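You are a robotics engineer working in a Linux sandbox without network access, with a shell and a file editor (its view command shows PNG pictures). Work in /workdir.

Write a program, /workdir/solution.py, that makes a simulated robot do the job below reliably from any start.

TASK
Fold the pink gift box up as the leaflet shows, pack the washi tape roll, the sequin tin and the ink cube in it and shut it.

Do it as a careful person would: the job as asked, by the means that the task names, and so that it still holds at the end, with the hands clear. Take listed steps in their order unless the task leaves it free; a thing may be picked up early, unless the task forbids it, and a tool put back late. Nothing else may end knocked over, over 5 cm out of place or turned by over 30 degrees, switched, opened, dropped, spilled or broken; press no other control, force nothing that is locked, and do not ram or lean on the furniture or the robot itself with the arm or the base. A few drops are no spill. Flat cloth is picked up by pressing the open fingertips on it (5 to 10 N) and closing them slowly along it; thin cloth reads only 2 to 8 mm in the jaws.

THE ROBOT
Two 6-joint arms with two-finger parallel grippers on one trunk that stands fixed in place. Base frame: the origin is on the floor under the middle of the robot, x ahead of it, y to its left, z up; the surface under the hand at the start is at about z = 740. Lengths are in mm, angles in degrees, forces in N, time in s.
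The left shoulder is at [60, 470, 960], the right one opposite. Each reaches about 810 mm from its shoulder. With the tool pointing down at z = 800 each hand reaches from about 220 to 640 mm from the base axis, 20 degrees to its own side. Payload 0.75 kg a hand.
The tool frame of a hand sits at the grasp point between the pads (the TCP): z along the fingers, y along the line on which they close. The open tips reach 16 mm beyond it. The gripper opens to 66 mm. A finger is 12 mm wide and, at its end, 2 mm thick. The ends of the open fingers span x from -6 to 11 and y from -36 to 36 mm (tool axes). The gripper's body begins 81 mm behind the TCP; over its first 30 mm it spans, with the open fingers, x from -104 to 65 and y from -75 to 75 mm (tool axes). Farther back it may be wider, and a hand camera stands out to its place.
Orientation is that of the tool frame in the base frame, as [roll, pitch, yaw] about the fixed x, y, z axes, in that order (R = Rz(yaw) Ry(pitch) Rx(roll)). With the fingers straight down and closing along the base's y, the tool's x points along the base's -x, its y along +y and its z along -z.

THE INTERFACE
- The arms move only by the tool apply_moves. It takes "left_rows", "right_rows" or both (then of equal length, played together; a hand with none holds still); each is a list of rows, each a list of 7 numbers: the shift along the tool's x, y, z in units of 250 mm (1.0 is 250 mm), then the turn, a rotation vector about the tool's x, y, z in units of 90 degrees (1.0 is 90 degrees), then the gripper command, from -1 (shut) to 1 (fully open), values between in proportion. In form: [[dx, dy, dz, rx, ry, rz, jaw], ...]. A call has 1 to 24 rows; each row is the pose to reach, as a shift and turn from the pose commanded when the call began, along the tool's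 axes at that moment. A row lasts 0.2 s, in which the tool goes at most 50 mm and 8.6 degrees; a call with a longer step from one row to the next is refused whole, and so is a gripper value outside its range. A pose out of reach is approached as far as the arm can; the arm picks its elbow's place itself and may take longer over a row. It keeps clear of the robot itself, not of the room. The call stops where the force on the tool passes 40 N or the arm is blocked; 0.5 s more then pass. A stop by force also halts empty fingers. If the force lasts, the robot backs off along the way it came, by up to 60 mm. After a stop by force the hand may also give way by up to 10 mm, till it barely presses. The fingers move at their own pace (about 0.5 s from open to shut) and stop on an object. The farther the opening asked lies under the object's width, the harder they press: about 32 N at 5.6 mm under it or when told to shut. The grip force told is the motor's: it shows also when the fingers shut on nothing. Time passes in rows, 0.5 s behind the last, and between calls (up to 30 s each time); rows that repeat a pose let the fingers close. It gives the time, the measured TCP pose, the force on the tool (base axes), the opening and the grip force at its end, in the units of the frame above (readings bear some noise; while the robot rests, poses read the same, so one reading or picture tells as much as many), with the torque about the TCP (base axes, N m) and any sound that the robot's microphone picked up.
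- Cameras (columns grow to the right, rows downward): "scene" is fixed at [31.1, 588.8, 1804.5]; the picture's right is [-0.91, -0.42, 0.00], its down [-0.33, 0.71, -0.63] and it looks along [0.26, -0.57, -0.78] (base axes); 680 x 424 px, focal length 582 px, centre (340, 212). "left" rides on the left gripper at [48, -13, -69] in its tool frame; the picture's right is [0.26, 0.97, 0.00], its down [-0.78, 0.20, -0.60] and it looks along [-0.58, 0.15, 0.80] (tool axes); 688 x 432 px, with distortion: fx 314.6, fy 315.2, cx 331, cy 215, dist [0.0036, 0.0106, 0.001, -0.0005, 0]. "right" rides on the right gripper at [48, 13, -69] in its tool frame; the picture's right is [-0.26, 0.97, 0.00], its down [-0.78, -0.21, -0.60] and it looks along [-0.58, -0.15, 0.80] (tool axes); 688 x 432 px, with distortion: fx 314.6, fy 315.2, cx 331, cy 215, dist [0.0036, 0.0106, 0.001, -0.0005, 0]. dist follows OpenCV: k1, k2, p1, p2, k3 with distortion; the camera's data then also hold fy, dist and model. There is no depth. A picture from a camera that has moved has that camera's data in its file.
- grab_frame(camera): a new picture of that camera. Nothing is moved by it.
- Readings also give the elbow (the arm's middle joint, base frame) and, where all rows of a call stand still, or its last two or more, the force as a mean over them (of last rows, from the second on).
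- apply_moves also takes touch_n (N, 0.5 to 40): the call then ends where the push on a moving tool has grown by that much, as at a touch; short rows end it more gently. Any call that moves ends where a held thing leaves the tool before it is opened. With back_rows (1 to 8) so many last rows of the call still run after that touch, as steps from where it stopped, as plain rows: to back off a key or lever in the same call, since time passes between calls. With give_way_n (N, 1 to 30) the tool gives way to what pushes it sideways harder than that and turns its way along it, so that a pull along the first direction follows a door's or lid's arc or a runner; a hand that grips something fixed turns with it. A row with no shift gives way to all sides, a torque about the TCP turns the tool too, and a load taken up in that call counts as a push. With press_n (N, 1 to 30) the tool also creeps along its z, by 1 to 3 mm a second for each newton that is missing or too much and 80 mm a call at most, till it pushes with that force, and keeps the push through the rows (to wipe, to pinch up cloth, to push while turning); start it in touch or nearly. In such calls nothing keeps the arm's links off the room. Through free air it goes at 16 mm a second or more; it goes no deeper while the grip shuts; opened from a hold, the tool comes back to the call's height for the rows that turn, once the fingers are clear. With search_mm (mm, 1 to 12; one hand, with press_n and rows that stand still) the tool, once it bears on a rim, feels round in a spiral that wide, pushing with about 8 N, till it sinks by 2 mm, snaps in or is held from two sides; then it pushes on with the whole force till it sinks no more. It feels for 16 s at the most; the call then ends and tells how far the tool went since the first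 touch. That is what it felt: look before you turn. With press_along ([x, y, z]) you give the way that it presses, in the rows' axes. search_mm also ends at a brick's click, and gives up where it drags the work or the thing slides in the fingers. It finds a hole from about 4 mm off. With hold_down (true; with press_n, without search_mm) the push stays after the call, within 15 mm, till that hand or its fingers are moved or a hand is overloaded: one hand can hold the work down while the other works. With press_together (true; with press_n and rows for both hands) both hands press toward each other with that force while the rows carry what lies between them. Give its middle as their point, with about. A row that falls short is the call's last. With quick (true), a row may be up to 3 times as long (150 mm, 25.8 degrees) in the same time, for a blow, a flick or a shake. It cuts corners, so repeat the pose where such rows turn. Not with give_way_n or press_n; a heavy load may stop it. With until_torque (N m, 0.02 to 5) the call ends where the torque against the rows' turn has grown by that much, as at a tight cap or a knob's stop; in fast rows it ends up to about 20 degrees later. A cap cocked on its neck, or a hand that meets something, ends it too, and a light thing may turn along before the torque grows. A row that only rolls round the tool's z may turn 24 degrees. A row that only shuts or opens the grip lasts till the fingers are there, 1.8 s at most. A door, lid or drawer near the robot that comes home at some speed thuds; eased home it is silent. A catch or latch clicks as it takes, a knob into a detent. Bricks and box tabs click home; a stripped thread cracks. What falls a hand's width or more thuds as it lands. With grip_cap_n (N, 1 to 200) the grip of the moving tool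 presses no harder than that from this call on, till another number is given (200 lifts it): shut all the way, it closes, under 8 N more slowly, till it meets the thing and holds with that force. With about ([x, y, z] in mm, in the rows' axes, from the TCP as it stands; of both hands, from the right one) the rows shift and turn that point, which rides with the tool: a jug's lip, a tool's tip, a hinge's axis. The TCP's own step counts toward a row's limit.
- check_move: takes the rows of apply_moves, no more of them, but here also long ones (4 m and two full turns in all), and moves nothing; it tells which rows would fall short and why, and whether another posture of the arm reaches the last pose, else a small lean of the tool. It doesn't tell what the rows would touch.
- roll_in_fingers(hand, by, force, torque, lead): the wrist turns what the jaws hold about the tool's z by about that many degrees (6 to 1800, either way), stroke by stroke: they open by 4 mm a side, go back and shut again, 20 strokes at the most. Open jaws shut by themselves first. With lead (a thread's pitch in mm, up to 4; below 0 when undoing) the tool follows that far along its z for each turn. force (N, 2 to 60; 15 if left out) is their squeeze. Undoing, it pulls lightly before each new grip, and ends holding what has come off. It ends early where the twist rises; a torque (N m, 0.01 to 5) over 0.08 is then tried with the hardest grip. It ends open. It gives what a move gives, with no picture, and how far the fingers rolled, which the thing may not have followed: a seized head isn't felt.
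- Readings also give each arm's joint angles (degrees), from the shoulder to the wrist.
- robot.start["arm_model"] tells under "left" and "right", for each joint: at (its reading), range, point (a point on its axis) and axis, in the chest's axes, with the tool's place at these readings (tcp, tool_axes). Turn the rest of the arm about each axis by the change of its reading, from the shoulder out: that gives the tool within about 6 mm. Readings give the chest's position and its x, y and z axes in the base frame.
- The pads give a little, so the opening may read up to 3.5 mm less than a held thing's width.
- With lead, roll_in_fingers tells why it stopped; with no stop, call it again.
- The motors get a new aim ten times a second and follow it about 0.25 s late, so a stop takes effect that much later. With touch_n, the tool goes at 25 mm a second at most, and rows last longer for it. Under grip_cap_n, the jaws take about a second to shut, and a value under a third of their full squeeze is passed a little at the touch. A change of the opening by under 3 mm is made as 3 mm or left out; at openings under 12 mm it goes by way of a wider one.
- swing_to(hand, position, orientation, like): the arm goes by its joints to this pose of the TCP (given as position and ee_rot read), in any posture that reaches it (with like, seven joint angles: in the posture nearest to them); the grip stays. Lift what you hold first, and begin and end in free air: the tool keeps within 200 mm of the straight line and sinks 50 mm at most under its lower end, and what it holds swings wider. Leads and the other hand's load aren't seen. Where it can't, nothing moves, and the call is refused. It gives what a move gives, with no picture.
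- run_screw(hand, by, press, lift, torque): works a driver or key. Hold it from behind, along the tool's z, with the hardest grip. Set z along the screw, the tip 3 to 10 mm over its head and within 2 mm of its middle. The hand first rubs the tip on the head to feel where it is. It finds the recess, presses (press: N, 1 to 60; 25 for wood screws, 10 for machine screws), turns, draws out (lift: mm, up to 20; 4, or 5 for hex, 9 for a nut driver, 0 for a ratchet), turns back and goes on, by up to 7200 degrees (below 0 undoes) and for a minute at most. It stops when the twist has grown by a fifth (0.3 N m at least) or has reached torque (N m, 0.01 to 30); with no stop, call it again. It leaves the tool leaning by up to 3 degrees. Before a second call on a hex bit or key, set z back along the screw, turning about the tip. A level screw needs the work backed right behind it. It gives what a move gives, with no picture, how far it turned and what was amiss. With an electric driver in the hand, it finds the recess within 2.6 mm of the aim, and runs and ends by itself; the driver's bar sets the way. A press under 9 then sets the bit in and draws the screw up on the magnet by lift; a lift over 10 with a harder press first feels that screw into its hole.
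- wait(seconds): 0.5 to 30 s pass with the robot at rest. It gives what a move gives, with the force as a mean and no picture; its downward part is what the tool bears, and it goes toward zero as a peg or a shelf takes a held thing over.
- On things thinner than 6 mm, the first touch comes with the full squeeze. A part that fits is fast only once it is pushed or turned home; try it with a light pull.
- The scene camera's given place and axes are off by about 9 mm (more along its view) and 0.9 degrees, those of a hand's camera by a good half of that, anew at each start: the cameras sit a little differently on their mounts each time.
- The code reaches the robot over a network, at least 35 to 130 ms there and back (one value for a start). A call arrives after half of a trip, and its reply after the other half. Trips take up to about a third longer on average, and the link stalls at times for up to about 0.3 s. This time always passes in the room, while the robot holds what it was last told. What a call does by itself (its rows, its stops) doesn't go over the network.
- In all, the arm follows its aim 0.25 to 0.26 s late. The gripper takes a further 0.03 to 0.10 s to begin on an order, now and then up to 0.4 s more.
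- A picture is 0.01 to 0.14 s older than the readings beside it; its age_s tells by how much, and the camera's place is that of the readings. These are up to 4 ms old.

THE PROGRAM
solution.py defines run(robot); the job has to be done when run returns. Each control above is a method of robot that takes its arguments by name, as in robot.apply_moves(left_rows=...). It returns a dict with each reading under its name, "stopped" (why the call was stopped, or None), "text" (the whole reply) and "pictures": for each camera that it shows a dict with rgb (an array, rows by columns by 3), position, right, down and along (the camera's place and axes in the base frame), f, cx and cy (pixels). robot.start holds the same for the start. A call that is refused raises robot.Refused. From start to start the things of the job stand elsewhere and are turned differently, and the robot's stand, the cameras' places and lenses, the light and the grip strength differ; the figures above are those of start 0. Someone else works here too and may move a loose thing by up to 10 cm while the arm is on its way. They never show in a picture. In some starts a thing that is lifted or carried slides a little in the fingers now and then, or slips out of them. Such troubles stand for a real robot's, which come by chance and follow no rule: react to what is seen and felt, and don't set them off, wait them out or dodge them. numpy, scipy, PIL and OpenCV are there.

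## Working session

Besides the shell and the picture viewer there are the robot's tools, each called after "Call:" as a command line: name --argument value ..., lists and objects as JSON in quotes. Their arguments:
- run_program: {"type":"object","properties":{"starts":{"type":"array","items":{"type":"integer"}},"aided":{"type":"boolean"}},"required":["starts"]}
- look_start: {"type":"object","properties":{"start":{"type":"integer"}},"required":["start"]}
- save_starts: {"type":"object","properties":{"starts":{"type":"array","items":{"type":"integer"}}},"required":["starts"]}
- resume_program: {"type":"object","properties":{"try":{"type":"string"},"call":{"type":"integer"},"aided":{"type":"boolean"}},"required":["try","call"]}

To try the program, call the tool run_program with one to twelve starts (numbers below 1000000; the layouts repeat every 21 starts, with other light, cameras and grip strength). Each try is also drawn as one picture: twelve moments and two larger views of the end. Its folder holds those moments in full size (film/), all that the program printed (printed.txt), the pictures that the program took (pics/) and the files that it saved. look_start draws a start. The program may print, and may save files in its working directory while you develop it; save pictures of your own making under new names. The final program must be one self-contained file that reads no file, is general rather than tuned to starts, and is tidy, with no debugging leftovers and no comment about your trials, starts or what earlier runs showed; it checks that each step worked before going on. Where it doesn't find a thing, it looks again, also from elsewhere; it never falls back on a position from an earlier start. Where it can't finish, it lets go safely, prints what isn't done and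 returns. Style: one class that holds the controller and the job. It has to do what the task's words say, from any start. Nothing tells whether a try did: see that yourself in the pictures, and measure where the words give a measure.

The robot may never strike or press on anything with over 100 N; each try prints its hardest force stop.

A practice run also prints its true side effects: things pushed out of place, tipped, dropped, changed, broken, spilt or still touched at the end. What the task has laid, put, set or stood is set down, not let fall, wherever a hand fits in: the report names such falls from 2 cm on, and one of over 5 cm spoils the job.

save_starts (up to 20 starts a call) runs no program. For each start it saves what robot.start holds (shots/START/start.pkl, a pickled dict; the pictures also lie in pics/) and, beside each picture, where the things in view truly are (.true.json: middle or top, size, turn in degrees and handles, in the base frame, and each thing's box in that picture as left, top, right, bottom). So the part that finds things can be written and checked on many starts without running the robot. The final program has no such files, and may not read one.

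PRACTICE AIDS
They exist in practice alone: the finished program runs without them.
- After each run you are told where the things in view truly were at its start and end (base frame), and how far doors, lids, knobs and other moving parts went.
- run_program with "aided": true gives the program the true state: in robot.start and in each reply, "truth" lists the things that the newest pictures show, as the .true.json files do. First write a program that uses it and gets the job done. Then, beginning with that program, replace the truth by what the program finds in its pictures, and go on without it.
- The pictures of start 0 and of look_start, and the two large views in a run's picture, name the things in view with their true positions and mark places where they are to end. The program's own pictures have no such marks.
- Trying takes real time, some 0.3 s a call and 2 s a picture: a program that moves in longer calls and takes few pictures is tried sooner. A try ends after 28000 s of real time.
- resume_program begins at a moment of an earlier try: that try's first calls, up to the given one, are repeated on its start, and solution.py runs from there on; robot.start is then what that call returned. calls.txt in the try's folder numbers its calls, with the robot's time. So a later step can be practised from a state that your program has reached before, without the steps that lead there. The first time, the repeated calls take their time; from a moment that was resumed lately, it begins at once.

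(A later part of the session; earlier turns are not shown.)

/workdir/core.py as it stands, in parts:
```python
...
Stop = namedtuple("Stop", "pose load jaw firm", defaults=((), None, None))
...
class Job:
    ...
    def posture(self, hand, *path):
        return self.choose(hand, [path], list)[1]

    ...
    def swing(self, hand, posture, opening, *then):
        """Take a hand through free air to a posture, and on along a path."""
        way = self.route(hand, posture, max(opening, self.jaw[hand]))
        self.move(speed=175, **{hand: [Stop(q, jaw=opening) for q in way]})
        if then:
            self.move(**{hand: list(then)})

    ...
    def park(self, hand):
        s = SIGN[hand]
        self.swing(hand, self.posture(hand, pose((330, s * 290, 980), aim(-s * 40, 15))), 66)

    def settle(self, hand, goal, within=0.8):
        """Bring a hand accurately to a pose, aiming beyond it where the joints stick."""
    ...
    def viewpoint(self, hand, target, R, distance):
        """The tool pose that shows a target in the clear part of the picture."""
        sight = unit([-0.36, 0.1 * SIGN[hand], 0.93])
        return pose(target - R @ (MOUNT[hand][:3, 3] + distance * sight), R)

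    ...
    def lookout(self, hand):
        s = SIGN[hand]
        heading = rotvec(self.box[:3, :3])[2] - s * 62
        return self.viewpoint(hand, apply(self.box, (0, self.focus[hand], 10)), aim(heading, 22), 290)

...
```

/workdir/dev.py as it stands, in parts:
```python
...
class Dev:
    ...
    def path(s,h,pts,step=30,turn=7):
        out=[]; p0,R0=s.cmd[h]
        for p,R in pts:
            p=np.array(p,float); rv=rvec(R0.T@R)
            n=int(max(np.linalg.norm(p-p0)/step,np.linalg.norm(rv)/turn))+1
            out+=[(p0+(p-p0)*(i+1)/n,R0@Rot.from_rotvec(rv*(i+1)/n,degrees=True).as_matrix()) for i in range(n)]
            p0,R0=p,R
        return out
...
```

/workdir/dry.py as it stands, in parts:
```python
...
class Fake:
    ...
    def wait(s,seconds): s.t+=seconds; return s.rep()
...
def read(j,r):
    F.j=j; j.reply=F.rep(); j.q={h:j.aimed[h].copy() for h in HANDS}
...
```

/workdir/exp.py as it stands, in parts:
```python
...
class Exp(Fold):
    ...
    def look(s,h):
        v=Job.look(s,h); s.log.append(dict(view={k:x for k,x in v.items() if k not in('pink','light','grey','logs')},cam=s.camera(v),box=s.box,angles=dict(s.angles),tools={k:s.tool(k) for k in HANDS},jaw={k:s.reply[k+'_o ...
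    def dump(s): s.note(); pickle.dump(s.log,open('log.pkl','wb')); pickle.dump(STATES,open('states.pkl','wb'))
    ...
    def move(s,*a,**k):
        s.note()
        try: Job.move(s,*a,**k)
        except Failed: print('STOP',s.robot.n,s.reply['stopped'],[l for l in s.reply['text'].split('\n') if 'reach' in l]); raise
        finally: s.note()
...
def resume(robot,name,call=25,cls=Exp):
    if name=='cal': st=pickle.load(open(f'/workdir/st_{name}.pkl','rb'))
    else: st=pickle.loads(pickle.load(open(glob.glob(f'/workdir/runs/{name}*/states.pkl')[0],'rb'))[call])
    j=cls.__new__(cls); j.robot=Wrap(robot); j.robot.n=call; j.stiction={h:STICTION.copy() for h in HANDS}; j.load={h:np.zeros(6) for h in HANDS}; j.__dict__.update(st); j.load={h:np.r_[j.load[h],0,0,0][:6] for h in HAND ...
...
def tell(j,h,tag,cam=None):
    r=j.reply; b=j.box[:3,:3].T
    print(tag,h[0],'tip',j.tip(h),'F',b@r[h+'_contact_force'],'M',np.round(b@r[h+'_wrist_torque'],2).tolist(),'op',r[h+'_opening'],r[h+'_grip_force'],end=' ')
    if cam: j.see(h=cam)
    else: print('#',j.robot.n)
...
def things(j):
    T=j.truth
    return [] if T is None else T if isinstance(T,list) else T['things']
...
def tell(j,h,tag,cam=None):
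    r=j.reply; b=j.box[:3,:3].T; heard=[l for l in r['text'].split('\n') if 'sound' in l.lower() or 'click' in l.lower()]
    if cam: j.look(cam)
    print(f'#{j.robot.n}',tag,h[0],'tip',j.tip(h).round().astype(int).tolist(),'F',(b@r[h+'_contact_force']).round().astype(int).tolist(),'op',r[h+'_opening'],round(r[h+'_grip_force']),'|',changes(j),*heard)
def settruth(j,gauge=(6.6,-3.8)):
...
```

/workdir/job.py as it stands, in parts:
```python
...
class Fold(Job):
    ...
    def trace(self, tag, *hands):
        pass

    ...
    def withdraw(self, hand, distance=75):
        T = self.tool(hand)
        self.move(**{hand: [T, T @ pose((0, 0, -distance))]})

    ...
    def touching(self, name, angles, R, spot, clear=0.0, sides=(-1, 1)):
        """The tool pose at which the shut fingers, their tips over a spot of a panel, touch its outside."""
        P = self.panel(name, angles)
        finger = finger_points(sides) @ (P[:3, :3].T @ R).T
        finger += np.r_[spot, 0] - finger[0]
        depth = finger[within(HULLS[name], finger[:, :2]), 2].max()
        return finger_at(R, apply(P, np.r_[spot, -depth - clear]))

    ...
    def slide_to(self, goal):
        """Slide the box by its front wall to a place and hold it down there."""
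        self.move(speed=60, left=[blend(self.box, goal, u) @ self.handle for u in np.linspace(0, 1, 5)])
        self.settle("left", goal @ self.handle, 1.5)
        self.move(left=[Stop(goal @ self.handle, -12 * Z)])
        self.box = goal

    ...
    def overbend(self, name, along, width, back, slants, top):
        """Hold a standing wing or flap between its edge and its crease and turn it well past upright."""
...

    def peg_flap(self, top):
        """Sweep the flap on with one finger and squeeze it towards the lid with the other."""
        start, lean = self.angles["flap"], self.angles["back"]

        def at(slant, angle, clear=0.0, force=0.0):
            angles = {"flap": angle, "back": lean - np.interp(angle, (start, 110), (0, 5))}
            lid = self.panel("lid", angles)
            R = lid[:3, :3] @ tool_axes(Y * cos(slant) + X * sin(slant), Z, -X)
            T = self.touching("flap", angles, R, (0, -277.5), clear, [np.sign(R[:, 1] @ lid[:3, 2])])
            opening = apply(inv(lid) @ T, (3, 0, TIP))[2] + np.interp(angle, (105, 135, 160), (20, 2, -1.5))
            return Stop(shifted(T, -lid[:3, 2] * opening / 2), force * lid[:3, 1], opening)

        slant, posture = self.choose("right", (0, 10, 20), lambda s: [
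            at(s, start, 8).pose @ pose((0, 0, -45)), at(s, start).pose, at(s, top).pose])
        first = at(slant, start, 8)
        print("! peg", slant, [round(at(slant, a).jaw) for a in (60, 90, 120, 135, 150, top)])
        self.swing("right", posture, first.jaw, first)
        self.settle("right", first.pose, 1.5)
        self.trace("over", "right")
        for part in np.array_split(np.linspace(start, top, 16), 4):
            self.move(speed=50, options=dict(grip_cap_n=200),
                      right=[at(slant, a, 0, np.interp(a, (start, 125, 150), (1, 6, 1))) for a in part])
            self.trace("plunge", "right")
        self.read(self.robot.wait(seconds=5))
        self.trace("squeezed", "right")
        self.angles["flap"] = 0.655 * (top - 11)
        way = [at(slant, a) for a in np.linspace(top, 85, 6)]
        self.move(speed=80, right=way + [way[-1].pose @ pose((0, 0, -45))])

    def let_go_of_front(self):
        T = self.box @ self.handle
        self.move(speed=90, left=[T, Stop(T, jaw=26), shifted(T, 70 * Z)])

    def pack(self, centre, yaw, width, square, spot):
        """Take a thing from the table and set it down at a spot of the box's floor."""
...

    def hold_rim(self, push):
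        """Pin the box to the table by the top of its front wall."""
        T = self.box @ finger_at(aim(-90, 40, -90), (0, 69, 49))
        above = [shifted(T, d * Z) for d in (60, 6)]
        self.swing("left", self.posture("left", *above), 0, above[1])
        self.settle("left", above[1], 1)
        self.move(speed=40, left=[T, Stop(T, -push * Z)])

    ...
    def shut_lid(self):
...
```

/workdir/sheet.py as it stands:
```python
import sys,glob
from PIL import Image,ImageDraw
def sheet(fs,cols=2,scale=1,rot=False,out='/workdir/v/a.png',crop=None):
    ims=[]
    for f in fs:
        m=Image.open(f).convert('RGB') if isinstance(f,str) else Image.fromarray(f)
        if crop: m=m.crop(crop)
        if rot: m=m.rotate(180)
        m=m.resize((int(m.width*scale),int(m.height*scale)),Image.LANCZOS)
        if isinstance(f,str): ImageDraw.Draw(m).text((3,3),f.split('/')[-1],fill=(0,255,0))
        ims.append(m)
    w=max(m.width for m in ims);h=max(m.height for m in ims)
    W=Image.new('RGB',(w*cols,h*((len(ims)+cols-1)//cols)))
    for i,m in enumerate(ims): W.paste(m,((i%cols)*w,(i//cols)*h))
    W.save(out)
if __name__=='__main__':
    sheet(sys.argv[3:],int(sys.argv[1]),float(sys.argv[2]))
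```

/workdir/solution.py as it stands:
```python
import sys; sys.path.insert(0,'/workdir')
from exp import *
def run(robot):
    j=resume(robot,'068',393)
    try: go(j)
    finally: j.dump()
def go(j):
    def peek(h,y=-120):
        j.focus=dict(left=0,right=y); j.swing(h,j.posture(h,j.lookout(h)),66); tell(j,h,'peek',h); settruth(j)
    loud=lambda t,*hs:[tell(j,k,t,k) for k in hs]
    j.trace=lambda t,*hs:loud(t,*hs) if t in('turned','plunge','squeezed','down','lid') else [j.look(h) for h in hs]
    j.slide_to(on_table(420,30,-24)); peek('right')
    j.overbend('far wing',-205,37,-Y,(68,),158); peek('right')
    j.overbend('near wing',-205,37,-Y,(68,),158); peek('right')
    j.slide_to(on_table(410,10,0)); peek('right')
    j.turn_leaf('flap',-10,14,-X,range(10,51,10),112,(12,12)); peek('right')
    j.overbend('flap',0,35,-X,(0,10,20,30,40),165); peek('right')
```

```bash
cd /workdir
ls runs/069_start3 runs/070_start3; tail -40 runs/069_start3/printed.txt; cat runs/069_start3/solution.py 2>/dev/null
```

```text
runs/069_start3:
calls.txt
film
film.png
log.pkl
pics
printed.txt
solution.py
states.pkl

runs/070_start3:
calls.txt
film
film.png
log.pkl
pics
printed.txt
solution.py
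states.pkl
  settle [-0.1  2.7  3.2] 0.6 [-0.13, -0.8, 0.45, 0.2, -0.2, -0.2]
  settle [ 0.8 -3.6 -3.7] 0.1 [0.13, -0.13, -0.45, 0.2, 0.2, 0.2]
#471 down r tip [-25, -22, 12] F [0, -3, 10] op 44.5 19 | 
[('washi tape roll', array([-25., -31.,  13.])), ('sequin tin', array([ 127., -330.,   10.])), ('ink cube', array([ 213., -334.,   10.]))]
! pack (np.float64(35.4664051469124), 18) [ 17.8  17.7 115.5  12.6  30.8 -25.6]
#490 gripped r tip [127, -329, 6] F [4, 2, -4] op 39.8 20 | 
#499 down r tip [32, 20, 8] F [-3, -6, 8] op 39.8 20 | 
[('washi tape roll', array([-25., -31.,  13.])), ('sequin tin', array([32., 16., 13.])), ('ink cube', array([ 213., -334.,   10.]))]
! pack (np.float64(7.999999999999993), 12) [15.5 31.1 90.7 -0.2 47.1  9.4]
#515 gripped r tip [216, -334, 6] F [-3, -1, 2] op 33.9 20 | 
#525 down r tip [-32, 29, 8] F [1, 1, 8] op 33.9 20 | 
[('washi tape roll', array([-25., -31.,  13.])), ('sequin tin', array([32., 16., 13.])), ('ink cube', array([-33.,  25.,  13.]))]
#529 peek r tip [-72, -223, 162] F [3, 4, -2] op 66.1 0 | 
SHUT 529
#536 lid r tip [0, -210, 94] F [-1, -1, -5] op 0.0 16 |  box(386, 30, -10, 1)
#538 lid r tip [1, -132, 147] F [2, -1, -4] op 0.0 16 | LID=12 BW=59
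#540 lid r tip [1, -74, 153] F [-2, -5, 2] op 0.0 16 | LID=15 BW=78
#542 lid r tip [1, -7, 129] F [-2, -6, 1] op 0.0 16 | LID=36 BW=91 box(386, 30, -10, 3)
#544 lid r tip [2, 24, 132] F [-5, -11, 17] op 0.0 16 | RIM=94 LID=42 IN=85 fBE=99 box(387, 32, -10, 13)
STOP 545 stopped in row 5 (left hand): the force on the tool passed its limit at 45 N (the readings are from after the stop); the commanded pose is now the measured one []
Traceback (most recent call last):
  File "solution.py", line 5, in run
    try: go(j)
         ~~^^^
  File "solution.py", line 21, in go
    peek('right'); print('SHUT',j.robot.n); j.hold_rim(20); j.shut_lid(); j.withdraw('left'); j.park('right'); peek('left'); j.park('left'); peek('right',-25)
                                                            ~~~~~~~~~~^^
  File "/workdir/job.py", line 462, in shut_lid
    self.move(speed=60, **{hand: [T]})
    ~~~~~~~~~^^^^^^^^^^^^^^^^^^^^^^^^^
  File "/workdir/exp.py", line 22, in move
    try: Job.move(s,*a,**k)
         ~~~~~~~~^^^^^^^^^^
  File "/workdir/core.py", line 179, in move
    raise Failed(self.reply["stopped"] or "a pose was out of reach")
core.Failed: stopped in row 5 (left hand): the force on the tool passed its limit at 45 N (the readings are from after the stop); the commanded pose is now the measured one
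import sys; sys.path.insert(0,'/workdir')
from exp import *
def run(robot):
    j=resume(robot,'068',397)
    try: go(j)
    finally: j.dump()
def go(j):
    def peek(h,y=-120):
        j.focus=dict(left=0,right=y); j.swing(h,j.posture(h,j.lookout(h)),66); tell(j,h,'peek',h); settruth(j)
    loud=lambda t,*hs:[tell(j,k,t,k) for k in hs]
    j.trace=lambda t,*hs:loud(t,*hs) if t in('turned','plunge','squeezed','gripped','down','lid') else [j.look(h) for h in hs]
    j.turn_leaf('flap',-10,14,-X,range(10,51,10),112,(12,12)); peek('right')
    print('PEG',j.robot.n); j.peg_flap(166); peek('right')
    if not j.robot.start.get('fake') and not 95<true(j,'flap' and 'lid flap')<115: return
    Exp.settling=lambda j,h,e,a: print('  settle',e,round(a,1),np.round(j.order[h]-j.q[h],2).tolist()) if j.robot.n<475 else 0
    j.slide_to(on_table(395,25,-12)); j.let_go_of_front(); peek('left'); j.park('left'); print('PACK',j.robot.n)
    for c,yaw,w,sq,spot in (((380,-333),0,49,0,(-25,-24)),((453,-317),0,42,0,(32,18)),((537,-336),-82,35,1,(-32,28))):
        j.swing('right',j.posture('right',j.viewpoint('right',np.r_[c,750],aim(25,12),260)),66); j.look('right')
        j.pack(np.array(c)+(6.6,-3.8),yaw,w,sq,spot)
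        j.look('right'); print([(t['name'],apply(inv(j.box),np.array(t['centre'])+(6.6,-3.8,0)).round()) for t in things(j) if t['name'] in('washi tape roll','sequin tin','ink cube')])
    peek('right'); print('SHUT',j.robot.n); j.hold_rim(20); j.shut_lid(); j.withdraw('left'); j.park('right'); peek('left'); j.park('left'); peek('right',-25)
```

```bash
cd /workdir && cat > solution.py <<'EOF'
import sys; sys.path.insert(0,'/workdir')
from exp import *
def run(robot):
    j=resume(robot,'070',468)
    try: go(j)
    finally: j.dump()
def go(j):
    def peek(h,y=-120):
        j.focus=dict(left=0,right=y); j.swing(h,j.posture(h,j.lookout(h)),66); tell(j,h,'peek',h); settruth(j)
    loud=lambda t,*hs:[tell(j,k,t,k) for k in hs]
    j.trace=lambda t,*hs:loud(t,*hs) if t in('turned','plunge','squeezed','gripped','down','lid') else [j.look(h) for h in hs]
    j.slide_to(on_table(395,25,-12)); j.let_go_of_front(); peek('left'); j.park('left'); print('PACK',j.robot.n)
    for c,yaw,w,sq,spot in (((380,-333),0,49,0,(-25,-20)),((453,-317),0,42,0,(32,20)),((537,-336),-82,35,1,(-32,30))):
        j.swing('right',j.posture('right',j.viewpoint('right',np.r_[c,750],aim(25,12),260)),66); j.look('right')
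        j.pack(np.array(c)+(6.6,-3.8),yaw,w,sq,spot)
        j.look('right'); print([(t['name'],apply(inv(j.box),np.array(t['centre'])+(6.6,-3.8,0)).round()) for t in things(j) if t['name'] in('washi tape roll','sequin tin','ink cube')])
    peek('right'); print('SHUT',j.robot.n); j.hold_rim(20); j.shut_lid(); j.withdraw('left'); j.park('right'); peek('left'); j.park('left'); peek('right',-25)
EOF
python dry.py | grep -v "finger/[a-z ]*', [01])\]"
```

```text
! pack (np.float64(37.178608041721766), 12) [ 20.2   9.4 127.2   8.5  32.8 -21.7]
! pack (np.float64(35.4664051469124), 18) [ 17.8  17.7 115.5  12.6  30.8 -25.6]
! pack (np.float64(7.999999999999993), 18) [15.9 28.3 97.1 -2.2 37.6 11.3]
dry ok 123
```

Call:
resume_program --try "070_start3" --call 468 --aided true

```text
start 3: the program ran to its end; ended at 1011 s after 103 calls; force stops 0; side effects: none; picture: runs/071_start3/film.png
truly, at the start (base frame, mm): pink gift box middle [416.0, 35.0, 741.0], turned 179.0 degrees; washi tape roll middle [380.0, -333.0, 750.0], turned -89.0 degrees; pink gift box inside top [416.0, 33.0, 743.0], turned 179.0 degrees; sequin tin middle [453.0, -317.0, 750.0], turned -84.0 degrees; ink cube middle [537.0, -336.0, 750.0], turned -82.0 degrees; pink gift box right side middle [312.0, 37.0, 741.0], turned to 0.0 degrees (shut 90.0, open 0.0); price board middle [409.0, -487.0, 777.0], turned -90.0 degrees; ball nut middle [329.0, -455.0, 752.0], turned -90.0 degrees; pink gift box right front ear middle [314.0, 134.0, 741.0], turned to -0.0 degrees (shut 90.0, open 0.0); pink gift box lid flap middle [411.0, -233.0, 741.0], turned to 0.0 degrees (shut 90.0, open 0.0); pink gift box front wall middle [418.0, 129.0, 741.0], turned to -0.0 degrees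 (shut 90.0, open 0.0); pink gift box right back ear middle [310.0, -57.0, 741.0], turned to 0.0 degrees (shut 90.0, open 0.0); header sign middle [489.0, -487.0, 779.0], turned -90.0 degrees; pink gift box wall top middle [419.0, 155.0, 741.0], turned to -0.0 degrees (shut 90.0, open 0.0); pink gift box back wall middle [414.0, -59.0, 741.0], turned to -0.0 degrees (shut 90.0, open 0.0); stand post middle [574.0, -452.0, 835.0], turned -90.0 degrees
truly, at the end (base frame, mm): pink gift box middle [389.0, 30.0, 741.0], turned 169.0 degrees; washi tape roll middle [360.0, 11.0, 753.0], turned -47.0 degrees; pink gift box inside top [389.0, 28.0, 743.0], turned 169.0 degrees; sequin tin middle [425.0, 39.0, 753.0], turned -40.0 degrees; ink cube middle [362.0, 62.0, 753.0], turned -11.0 degrees; pink gift box right lid wing middle [303.0, -16.0, 838.0], turned to 94.9 degrees (shut 90.0, open 0.0); pink gift box lid middle [374.0, -48.0, 840.0], turned to 56.3 degrees (shut 90.0, open 0.0); pink gift box lid flap middle [381.0, -11.0, 895.0], turned to 98.7 degrees (shut 90.0, open 0.0); pink gift box right back ear middle [321.0, -26.0, 763.0], turned to 90.4 degrees (shut 90.0, open 0.0); pink gift box back wall middle [372.0, -54.0, 759.0], turned to 51.8 degrees (shut 90.0, open 0.0); pink gift box left lid wing middle [452.0, -46.0, 838.0], turned to 91.9 degrees (shut 90.0, open 0.0); pink gift box right side middle [310.0, 46.0, 764.0], turned to 91.5 degrees (shut 90.0, open 0.0); pink gift box left back ear middle [430.0, -49.0, 764.0], turned to 88.5 degrees (shut 90.0, open 0.0); pink gift box wall top middle [403.0, 97.0, 786.0], turned to 92.7 degrees (shut 90.0, open 0.0); pink gift box left side middle [469.0, 14.0, 764.0], turned to 90.1 degrees (shut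 90.0, open 0.0); pink gift box inner wall middle [402.0, 93.0, 764.0], turned to 86.4 degrees (shut 90.0, open 0.0)
truly, parts that move: pink gift box right side turns from 90 (shut) to 0 (open) degrees: 0 at the start, 0 to 91.6 on the way, 91.5 at the end; pink gift box right front ear turns from 90 (shut) to 0 (open) degrees: -0 at the start, -0 to 89.8 on the way, 89.6 at the end; pink gift box lid flap turns from 90 (shut) to 0 (open) degrees: 0 at the start, -1.2 to 167.5 on the way, 98.7 at the end; pink gift box front wall turns from 90 (shut) to 0 (open) degrees: -0 at the start, -0 to 90.5 on the way, 89.4 at the end; pink gift box right back ear turns from 90 (shut) to 0 (open) degrees: 0 at the start, 0 to 94.3 on the way, 90.4 at the end; pink gift box wall top turns from 90 (shut) to 0 (open) degrees: -0 at the start, -0 to 93.9 on the way, 92.7 at the end; pink gift box back wall turns from 90 (shut) to 0 (open) degrees: -0 at the start, -0 to 90.7 on the way, 51.8 at the end; pink gift box inner wall turns from 90 (shut) to 0 (open) degrees: 87 at the start, 86.4 to 87 on the way, 86.4 at the end
#473 peek l tip [-73, 101, 157] F [6, -4, -2] op 65.5 0 | FLAP=99 LID=7 fW=92 RIM=92 nW=95 FW=89 IN=87 nS=92 BW=30 nBE=94 fS=90 box(388, 28, -11, 0)
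PACK 474
! pack (np.float64(37.178608041721766), 12) [ 20.2   9.4 127.2   8.5  32.8 -21.7]
#483 gripped r tip [64, -353, 8] F [4, 3, -4] op 45.9 20 | 
#489 down r tip [-25, -19, 8] F [0, -1, 12] op 45.9 19 | fBE=93 box(388, 29, -11, 0)
[('washi tape roll', array([-25., -23.,  13.])), ('sequin tin', array([ 130., -326.,   10.])), ('ink cube', array([ 216., -329.,   10.]))]
! pack (np.float64(35.4664051469124), 18) [ 17.8  17.7 115.5  12.6  30.8 -25.6]
#500 gripped r tip [131, -325, 6] F [1, 0, 3] op 39.8 20 |  box(388, 28, -11, 0)
#509 down r tip [33, 20, 9] F [1, 1, 5] op 39.8 20 | 
[('washi tape roll', array([-25., -23.,  13.])), ('sequin tin', array([32., 16., 13.])), ('ink cube', array([ 216., -329.,   10.]))]
! pack (np.float64(7.999999999999993), 18) [15.9 28.3 97.1 -2.2 37.6 11.3]
#520 gripped r tip [218, -327, 6] F [2, 1, 3] op 33.9 20 | 
#530 down r tip [-33, 32, 9] F [-2, -5, 9] op 33.9 20 | 
[('washi tape roll', array([-25., -23.,  13.])), ('sequin tin', array([32., 16., 13.])), ('ink cube', array([-34.,  26.,  13.]))]
#534 peek r tip [-72, -219, 165] F [3, 5, -1] op 66.1 0 | 
SHUT 534
#541 lid r tip [1, -211, 94] F [1, 0, -6] op 0.0 15 |  box(388, 28, -11, 1)
#543 lid r tip [0, -132, 148] F [1, -1, -4] op 0.0 14 | LID=12 BW=58 box(388, 28, -12, 1)
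#545 lid r tip [0, -74, 150] F [-3, -5, 2] op 0.0 14 | LID=15 BW=78 box(388, 28, -12, 2)
#547 lid r tip [1, -7, 129] F [-3, -6, 1] op 0.0 15 | LID=36 BW=91 box(388, 29, -12, 4)
#549 lid r tip [2, 15, 106] F [-3, -7, 1] op 0.0 15 | LID=55 box(388, 29, -12, 3)
#551 lid r tip [1, 23, 91] F [-3, -7, 2] op 0.0 15 | LID=65 box(389, 29, -12, 3)
#553 lid r tip [0, 29, 78] F [-3, -7, 3] op 0.0 14 | LID=73
#555 lid r tip [0, 30, 69] F [-2, -6, 3] op 0.0 14 | LID=78
#557 lid r tip [-1, 33, 58] F [-2, -6, 2] op 0.0 15 | LID=85 box(389, 29, -12, 2)
#559 lid r tip [-1, 34, 48] F [-3, -6, 3] op 0.0 14 | LID=90
#561 lid r tip [-3, 31, 44] F [0, -1, 4] op 0.0 14 | LID=93 box(389, 29, -12, 1)
#564 lid r tip [-2, 33, 97] F [1, 1, -3] op 0.0 14 | LID=71 BW=84 nBE=92 box(389, 29, -12, 0)
#568 peek l tip [-73, 101, 159] F [5, -3, -1] op 66.1 0 | LID=56 BW=52 box(389, 30, -11, 0)
#571 peek r tip [-73, -131, 150] F [-1, -5, 1] op 66.1 0 | fBE=88
```

```bash
cd /workdir && cat runs/064_start3/printed.txt | cut -c1-200 | tail -32; grep -n "" runs/071_start3/calls.txt | tail -16 | cut -c1-200; ls runs/071_start3/film runs/064_start3/film
```

```text
#548 back r tip [-2, -225, 59] F [4, 2, -5] op 0.0 16 | RIM=94 FLAP=98 FW=89 IN=86 LID=2 fW=91 nW=88 fS=90 nS=92 BW=25 fBE=93 box(397, 47, -5, 1)
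#550 back r tip [2, -168, 132] F [1, 0, -5] op 0.0 16 | LID=6 BW=47 box(397, 47, -5, 2)
#552 back r tip [1, -105, 153] F [-5, -5, 1] op 0.0 15 | LID=10 BW=69 box(397, 47, -5, 3)
#554 back r tip [1, -49, 154] F [-3, -5, 1] op 0.0 16 | BW=90
#556 back r tip [1, 0, 129] F [-4, -6, 1] op 0.0 16 | LID=39
#559 rest r tip [-4, -163, 134] F [5, 3, -4] op 0.0 15 | LID=19 BW=47 box(397, 47, -5, 2)
#562 lid r tip [2, -146, 130] F [-3, -4, 2] op 0.0 16 | 
#564 lid r tip [1, -64, 146] F [-3, -4, 1] op 0.0 16 | LID=24 BW=75 box(397, 47, -5, 3)
#566 lid r tip [1, -4, 125] F [-3, -5, 1] op 0.0 16 | LID=39 BW=91 box(398, 47, -5, 4)
#568 lid r tip [2, 15, 105] F [-5, -7, 2] op 0.0 15 | LID=56 nW=89
#570 lid r tip [1, 23, 91] F [-4, -7, 1] op 0.0 16 | LID=66 box(398, 47, -5, 3)
#572 lid r tip [0, 28, 78] F [-3, -8, 2] op 0.0 15 | LID=73
#574 lid r tip [-1, 31, 69] F [-4, -7, 2] op 0.0 15 | LID=78 nBE=94
#576 lid r tip [-1, 33, 58] F [-5, -7, 2] op 0.0 16 | LID=85
#578 lid r tip [-1, 34, 49] F [-4, -8, 2] op 0.0 16 | LID=90 nW=88
#580 lid r tip [-3, 29, 43] F [3, 5, 3] op 0.0 15 | LID=94 BW=89 box(398, 47, -5, 0)
#583 lid r tip [-1, 32, 93] F [1, 2, -3] op 0.0 16 | LID=85 BW=87 nBE=93 box(398, 47, -5, 1)
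#586 peek l tip [-72, 127, 159] F [4, -3, -1] op 66.1 0 |  box(398, 47, -5, 0)
#588 peek r tip [-74, -127, 162] F [4, 6, -2] op 65.5 0 | 
#591 peek r tip [-72, -126, 158] F [-3, -5, -1] op 65.5 0 | 
556:556 985.4 s apply_moves
557:557 985.5 s grab_frame
558:558 986.5 s apply_moves
559:559 986.6 s grab_frame
560:560 988.9 s apply_moves
561:561 988.9 s grab_frame
562:562 994.6 s wait
563:563 997.0 s apply_moves
564:564 997.1 s grab_frame
565:565 999.7 s apply_moves
566:566 1003.0 s apply_moves
567:567 1006.2 s apply_moves
568:568 1006.3 s grab_frame
569:569 1008.3 s apply_moves
570:570 1010.5 s apply_moves
571:571 1010.6 s grab_frame
runs/064_start3/film:
00_1067s.png
01_1067s.png
02_1067s.png
03_1124s.png
04_1124s.png
05_1124s.png
06_1124s.png
07_1124s.png
08_1124s.png
09_1146s.png
10_1146s.png
11_1146s.png

runs/071_start3/film:
00_724s.png
01_766s.png
02_766s.png
03_809s.png
04_852s.png
05_852s.png
06_897s.png
07_897s.png
08_945s.png
09_997s.png
10_997s.png
11_1011s.png
```

View /workdir/runs/071_start3/film.png

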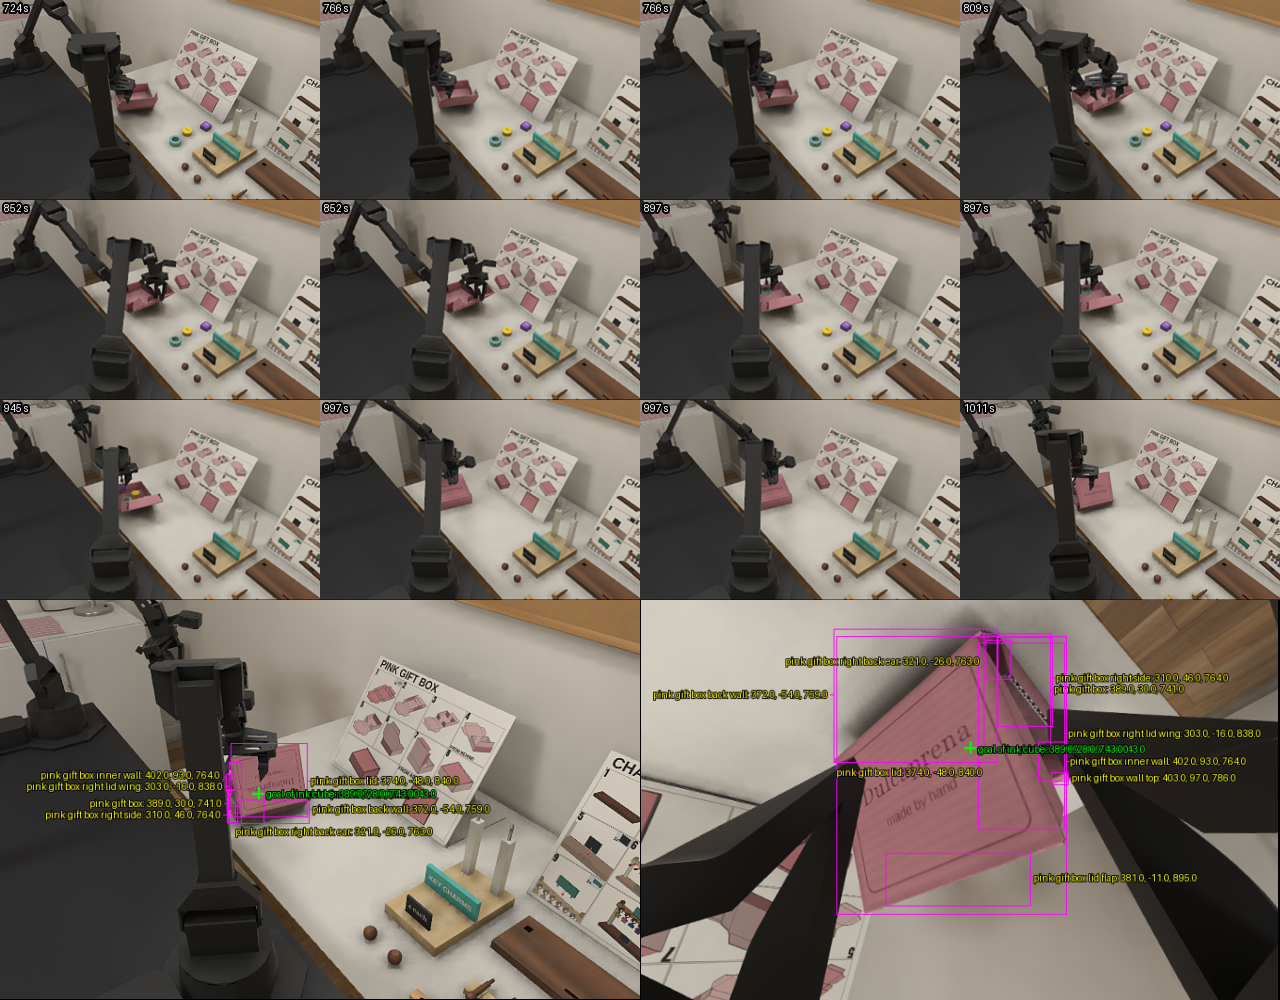

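```bash
cd /workdir && ls runs/069_start3/pics | tail -8; ls runs/069_start3/film; python sheet.py 2 0.9 $(ls runs/069_start3/pics/*.png | tail -2) runs/069_start3/film/11*.png runs/069_start3/film/10*.png
```

```text
607_right.json
607_right.png
609_right.json
609_right.png
611_right.json
611_right.png
613_right.json
613_right.png
00_638s.png
01_672s.png
02_672s.png
03_711s.png
04_753s.png
05_794s.png
06_794s.png
07_837s.png
08_882s.png
09_929s.png
10_929s.png
11_936s.png
```

View /workdir/v/a.png

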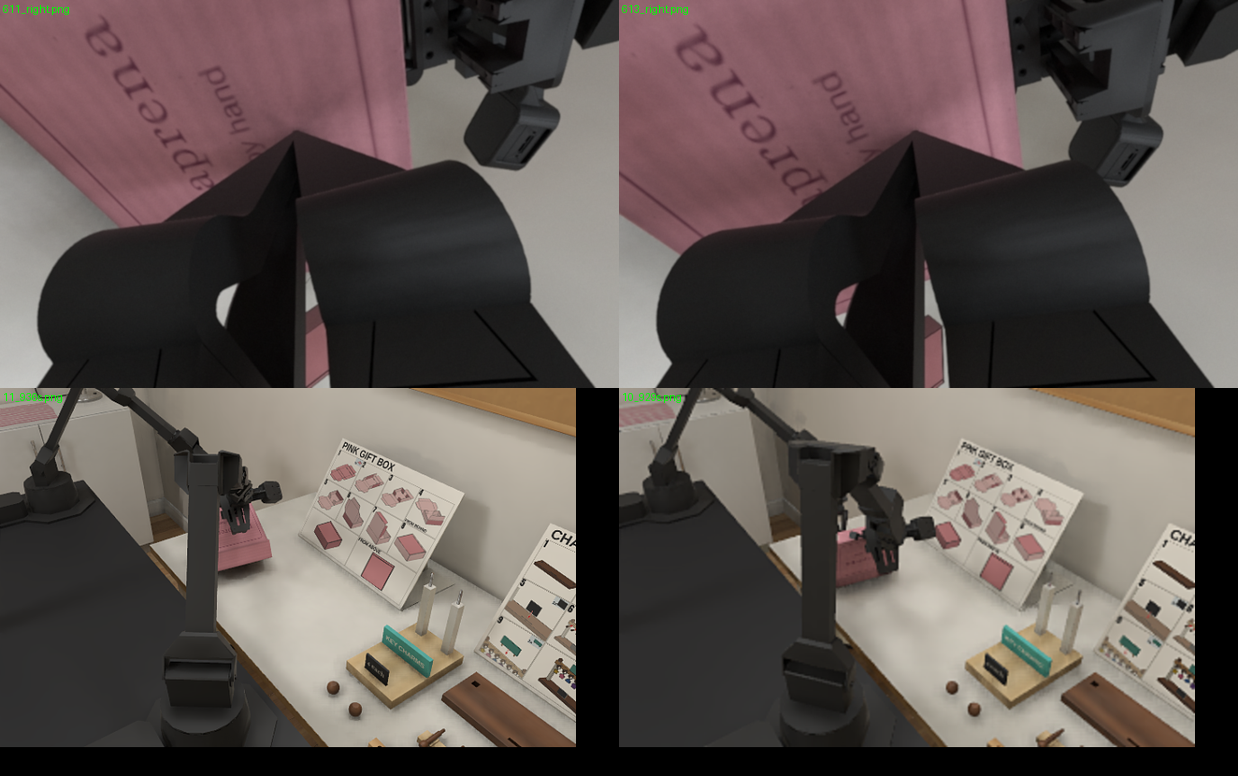

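```bash
cd /workdir
python - <<'EOF'
s=open('job.py').read()
a=s.index("    def peg_flap"); b=s.index("    def let_go_of_front")
s=s[:a]+s[b:]
a=s.index("    def hold_rim")
s=s[:a]+'''    def at_rim(self, y, z):
        return self.box @ finger_at(aim(-90, 45, -90), (0, y, z))

    def pushing_lid(self, back, lid, clear=0.0):
        """The tool pose at which the shut fingers touch the lid's outside."""
        lean, reach = (np.interp(back + lid, (60, 120, 180), v) for v in ((55, 48, 35), (115, 100, 90)))
        return self.touching("lid", {"back": back, "lid": lid}, self.box[:3, :3] @ aim(85, lean, 90),
                             (0, -116.6 - reach), clear)

    def shut_lid(self):
        """Bring the lid down till its flap stands on the rim, nudge the flap in and press the lid home."""
        back, lid, inward = self.angles["back"], self.angles["lid"], -self.box[:3, 1]
        self.swing("left", self.posture("left", self.at_rim(69, 110), self.at_rim(58, 49)), 0, self.at_rim(69, 55))
        self.settle("left", self.at_rim(69, 55), 1)
        self.move(speed=40, left=[self.at_rim(69, 49), Stop(self.at_rim(69, 49), -20 * Z)])
        way = [self.pushing_lid(b, a) for b, a in ((back, lid), (58, 16), (72, 26), (86, 42), (86, 56), (85, 66))
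               if b + a >= back + lid]
        first = self.pushing_lid(back, lid, 22)
        self.swing("right", self.posture("right", shifted(first, 30 * inward + 80 * Z), first, *way), 0,
                   shifted(first, 30 * inward), first)
        for T in way:
            self.move(speed=60, right=[T])
            self.trace("lid", "right")
        self.move(speed=60, left=[self.at_rim(69, 49), self.at_rim(75, 58), self.at_rim(88, 55)])
        self.settle("left", self.at_rim(86, 54), 1)
        self.trace("lid", "left")
        self.move(speed=40, right=[self.pushing_lid(85, 74), Stop(self.pushing_lid(85.5, 80.5), -6 * Z)])
        self.trace("lid", "right")
        self.move(speed=30, left=[self.at_rim(72, 54), Stop(self.at_rim(58, 54), 4 * inward)])
        self.trace("lid", "left")
        self.move(speed=30, rest=2, left=[Stop(self.at_rim(58, 50), 4 * inward)],
                  right=[Stop(self.pushing_lid(86, 83), -10 * Z)])
        self.trace("lid", "left", "right")
        self.move(speed=50, left=[self.at_rim(66, 52), self.at_rim(80, 60), self.at_rim(120, 100)])
        self.trace("lid", "left")
        home = self.pushing_lid(87, 93)
        self.move(speed=40, rest=5, right=[Stop(home, -10 * Z)])
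        self.trace("lid", "right")
        self.read(self.robot.wait(seconds=5))
        self.move(speed=60, right=[home, shifted(home, 50 * Z)])
        self.trace("lid", "right")
        self.angles.update(back=87, lid=93)
'''
open('job.py','w').write(s)
EOF
cat > solution.py <<'EOF'
import sys; sys.path.insert(0,'/workdir')
from exp import *
def run(robot):
    j=resume(robot,'070',452)
    try: go(j)
    finally: j.dump()
def go(j):
    def peek(h,y=-120):
        j.focus=dict(left=0,right=y); j.swing(h,j.posture(h,j.lookout(h)),66); tell(j,h,'peek',h); settruth(j)
    loud=lambda t,*hs:[tell(j,k,t,k) for k in hs]
    j.trace=lambda t,*hs:loud(t,*hs) if t in('turned','plunge','squeezed','gripped','down','lid') else [j.look(h) for h in hs]
    j.overbend('flap',0,35,-X,(0,10,20,30,40),136); peek('right')
    j.slide_to(on_table(395,25,-12)); j.let_go_of_front(); peek('left'); peek('right'); print('SHUT',j.robot.n)
    j.shut_lid(); j.park('right'); peek('left'); j.park('left'); j.read(j.robot.wait(seconds=20)); peek('right',-25)
EOF
python dry.py | grep -v "finger/[a-z ]*', [01])\]"
```

```text
! flap 0 [  2.9  34.7 114.8  87.9  82.1 -58.8]
dry ok 113
```

Call:
resume_program --try "070_start3" --call 452 --aided true

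```text
start 3: the program crashed; ended at 959 s after 65 calls; force stops 0; side effects: gift box roll is still touched; picture: runs/072_start3/film.png
truly, at the start (base frame, mm): pink gift box middle [416.0, 35.0, 741.0], turned 179.0 degrees; washi tape roll middle [380.0, -333.0, 750.0], turned -89.0 degrees; pink gift box inside top [416.0, 33.0, 743.0], turned 179.0 degrees; sequin tin middle [453.0, -317.0, 750.0], turned -84.0 degrees; ink cube middle [537.0, -336.0, 750.0], turned -82.0 degrees; pink gift box right side middle [312.0, 37.0, 741.0], turned to 0.0 degrees (shut 90.0, open 0.0); price board middle [409.0, -487.0, 777.0], turned -90.0 degrees; ball nut middle [329.0, -455.0, 752.0], turned -90.0 degrees; pink gift box right front ear middle [314.0, 134.0, 741.0], turned to -0.0 degrees (shut 90.0, open 0.0); pink gift box lid flap middle [411.0, -233.0, 741.0], turned to 0.0 degrees (shut 90.0, open 0.0); pink gift box front wall middle [418.0, 129.0, 741.0], turned to -0.0 degrees (shut 90.0, open 0.0); pink gift box right back ear middle [310.0, -57.0, 741.0], turned to 0.0 degrees (shut 90.0, open 0.0); header sign middle [489.0, -487.0, 779.0], turned -90.0 degrees; pink gift box wall top middle [419.0, 155.0, 741.0], turned to -0.0 degrees (shut 90.0, open 0.0); pink gift box back wall middle [414.0, -59.0, 741.0], turned to -0.0 degrees (shut 90.0, open 0.0); stand post middle [574.0, -452.0, 835.0], turned -90.0 degrees
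truly, at the end (base frame, mm): pink gift box middle [364.0, 315.0, 883.0], turned 141.0 degrees; washi tape roll middle [380.0, -333.0, 750.0], turned -89.0 degrees; sequin tin middle [453.0, -317.0, 750.0], turned -84.0 degrees; ink cube middle [537.0, -336.0, 750.0], turned -82.0 degrees; pink gift box wall top middle [341.0, 323.0, 961.0], turned to 94.1 degrees (shut 90.0, open 0.0); pink gift box front wall middle [356.0, 338.0, 954.0], turned to 89.4 degrees (shut 90.0, open 0.0); pink gift box inner wall middle [356.0, 334.0, 948.0], turned to 85.0 degrees (shut 90.0, open 0.0); pink gift box left side middle [410.0, 252.0, 916.0], turned to 90.1 degrees (shut 90.0, open 0.0); pink gift box left back ear middle [385.0, 232.0, 850.0], turned to 89.2 degrees (shut 90.0, open 0.0); pink gift box right back ear middle [302.0, 300.0, 819.0], turned to 89.4 degrees (shut 90.0, open 0.0); pink gift box back wall middle [346.0, 260.0, 815.0], turned to 43.3 degrees (shut 90.0, open 0.0); pink gift box left lid wing middle [346.0, 157.0, 868.0], turned to 90.9 degrees (shut 90.0, open 0.0); pink gift box lid middle [290.0, 198.0, 830.0], turned to 40.3 degrees (shut 90.0, open 0.0); pink gift box lid flap middle [245.0, 160.0, 870.0], turned to 83.1 degrees (shut 90.0, open 0.0); ball nut middle [329.0, -455.0, 752.0], turned -90.0 degrees; price board middle [409.0, -487.0, 777.0], turned -90.0 degrees
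truly, parts that move: pink gift box right side turns from 90 (shut) to 0 (open) degrees: 0 at the start, 0 to 91.6 on the way, 91.4 at the end; pink gift box right front ear turns from 90 (shut) to 0 (open) degrees: -0 at the start, -0 to 89.6 on the way, 89.6 at the end; pink gift box lid flap turns from 90 (shut) to 0 (open) degrees: 0 at the start, -1.2 to 141.5 on the way, 83.1 at the end; pink gift box front wall turns from 90 (shut) to 0 (open) degrees: -0 at the start, -0 to 90.7 on the way, 89.4 at the end; pink gift box right back ear turns from 90 (shut) to 0 (open) degrees: 0 at the start, 0 to 94.3 on the way, 89.4 at the end; pink gift box wall top turns from 90 (shut) to 0 (open) degrees: -0 at the start, -0 to 94.9 on the way, 94.1 at the end; pink gift box back wall turns from 90 (shut) to 0 (open) degrees: -0 at the start, -0 to 91.1 on the way, 43.3 at the end; pink gift box inner wall turns from 90 (shut) to 0 (open) degrees: 87 at the start, 84.2 to 87 on the way, 85 at the end
, 2, 0)
#474 peek l tip [-74, 100, 158] F [5, -3, -2] op 66.1 0 | RIM=93 box(389, 30, -11, 0)
#476 peek r tip [-72, -223, 159] F [2, 3, 0] op 66.1 0 | 
SHUT 476
#486 lid r tip [1, -207, 89] F [0, 0, -6] op 0.0 10 | RIM=95 IN=85
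#488 lid r tip [-1, -130, 144] F [-1, -1, -4] op 0.0 9 | LID=12 BW=60
#490 lid r tip [1, -74, 147] F [-3, -5, 1] op 0.0 10 | LID=16 BW=79
#492 lid r tip [1, -17, 125] F [-3, -7, 1] op 0.0 9 | LID=34 BW=91 box(389, 30, -11, 1)
#494 lid r tip [2, 1, 108] F [-3, -5, 2] op 0.0 9 | LID=50 box(389, 30, -11, 0)
#496 lid r tip [0, 7, 96] F [-2, -6, 1] op 0.0 9 | LID=58
#498 lid l tip [-1, 86, 55] F [6, -3, -5] op 0.0 16 | LID=56 box(389, 50, -12, 3)
#500 lid r tip [-4, 15, 74] F [-2, -6, 14] op 0.0 9 | LID=71 box(390, 53, -11, 3)
#502 lid l tip [10, 82, 47] F [-9, 17, -1] op 0.0 17 | FLAP=87 FW=91 box(398, 41, -12, 0)
#504 lid l tip [11, 81, 47] F [-11, 18, 4] op 0.0 16 | LID=70 box(399, 41, -12, 0)
#505 lid r tip [7, 9, 71] F [-4, -17, 22] op 0.0 9 | 
#507 lid l tip [-8, 114, 93] F [8, -6, -12] op 0.0 17 | LID=79 FLAP=84 FW=89 BW=85 box(391, 95, -11, 20)
#509 lid r tip [-9, 29, 76] F [-5, -10, 28] op 0.0 9 |  box(394, 100, -11, 20)
#512 lid r tip [-3, 17, 95] F [2, 5, -4] op 0.0 9 | LID=62 BW=82 box(400, 105, -10, 22)
#515 peek l tip [-65, 108, 166] F [6, -3, 0] op 66.1 0 | fBE=89 nBE=89 BW=50 LID=41 box(384, 127, -71, 57)
Traceback (most recent call last):
  File "solution.py", line 5, in run
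    try: go(j)
         ~~^^^
  File "solution.py", line 14, in go
    j.shut_lid(); j.park('right'); peek('left'); j.park('left'); j.read(j.robot.wait(seconds=20)); peek('right',-25)
                                                                                                   ~~~~^^^^^^^^^^^^^
  File "solution.py", line 9, in peek
    j.focus=dict(left=0,right=y); j.swing(h,j.posture(h,j.lookout(h)),66); tell(j,h,'peek',h); settruth(j)
                                            ~~~~~~~~~^^^^^^^^^^^^^^^^
  File "/workdir/core.py", line 104, in posture
    return self.choose(hand, [path], list)[1]
           ~~~~~~~~~~~^^^^^^^^^^^^^^^^^^^^
  File "/workdir/core.py", line 100, in choose
    raise Failed(f"the {hand} hand cannot reach {path_for(choices[0])[0][:3, 3].round()}")
core.Failed: the right hand cannot reach [244. 151. 914.]
```

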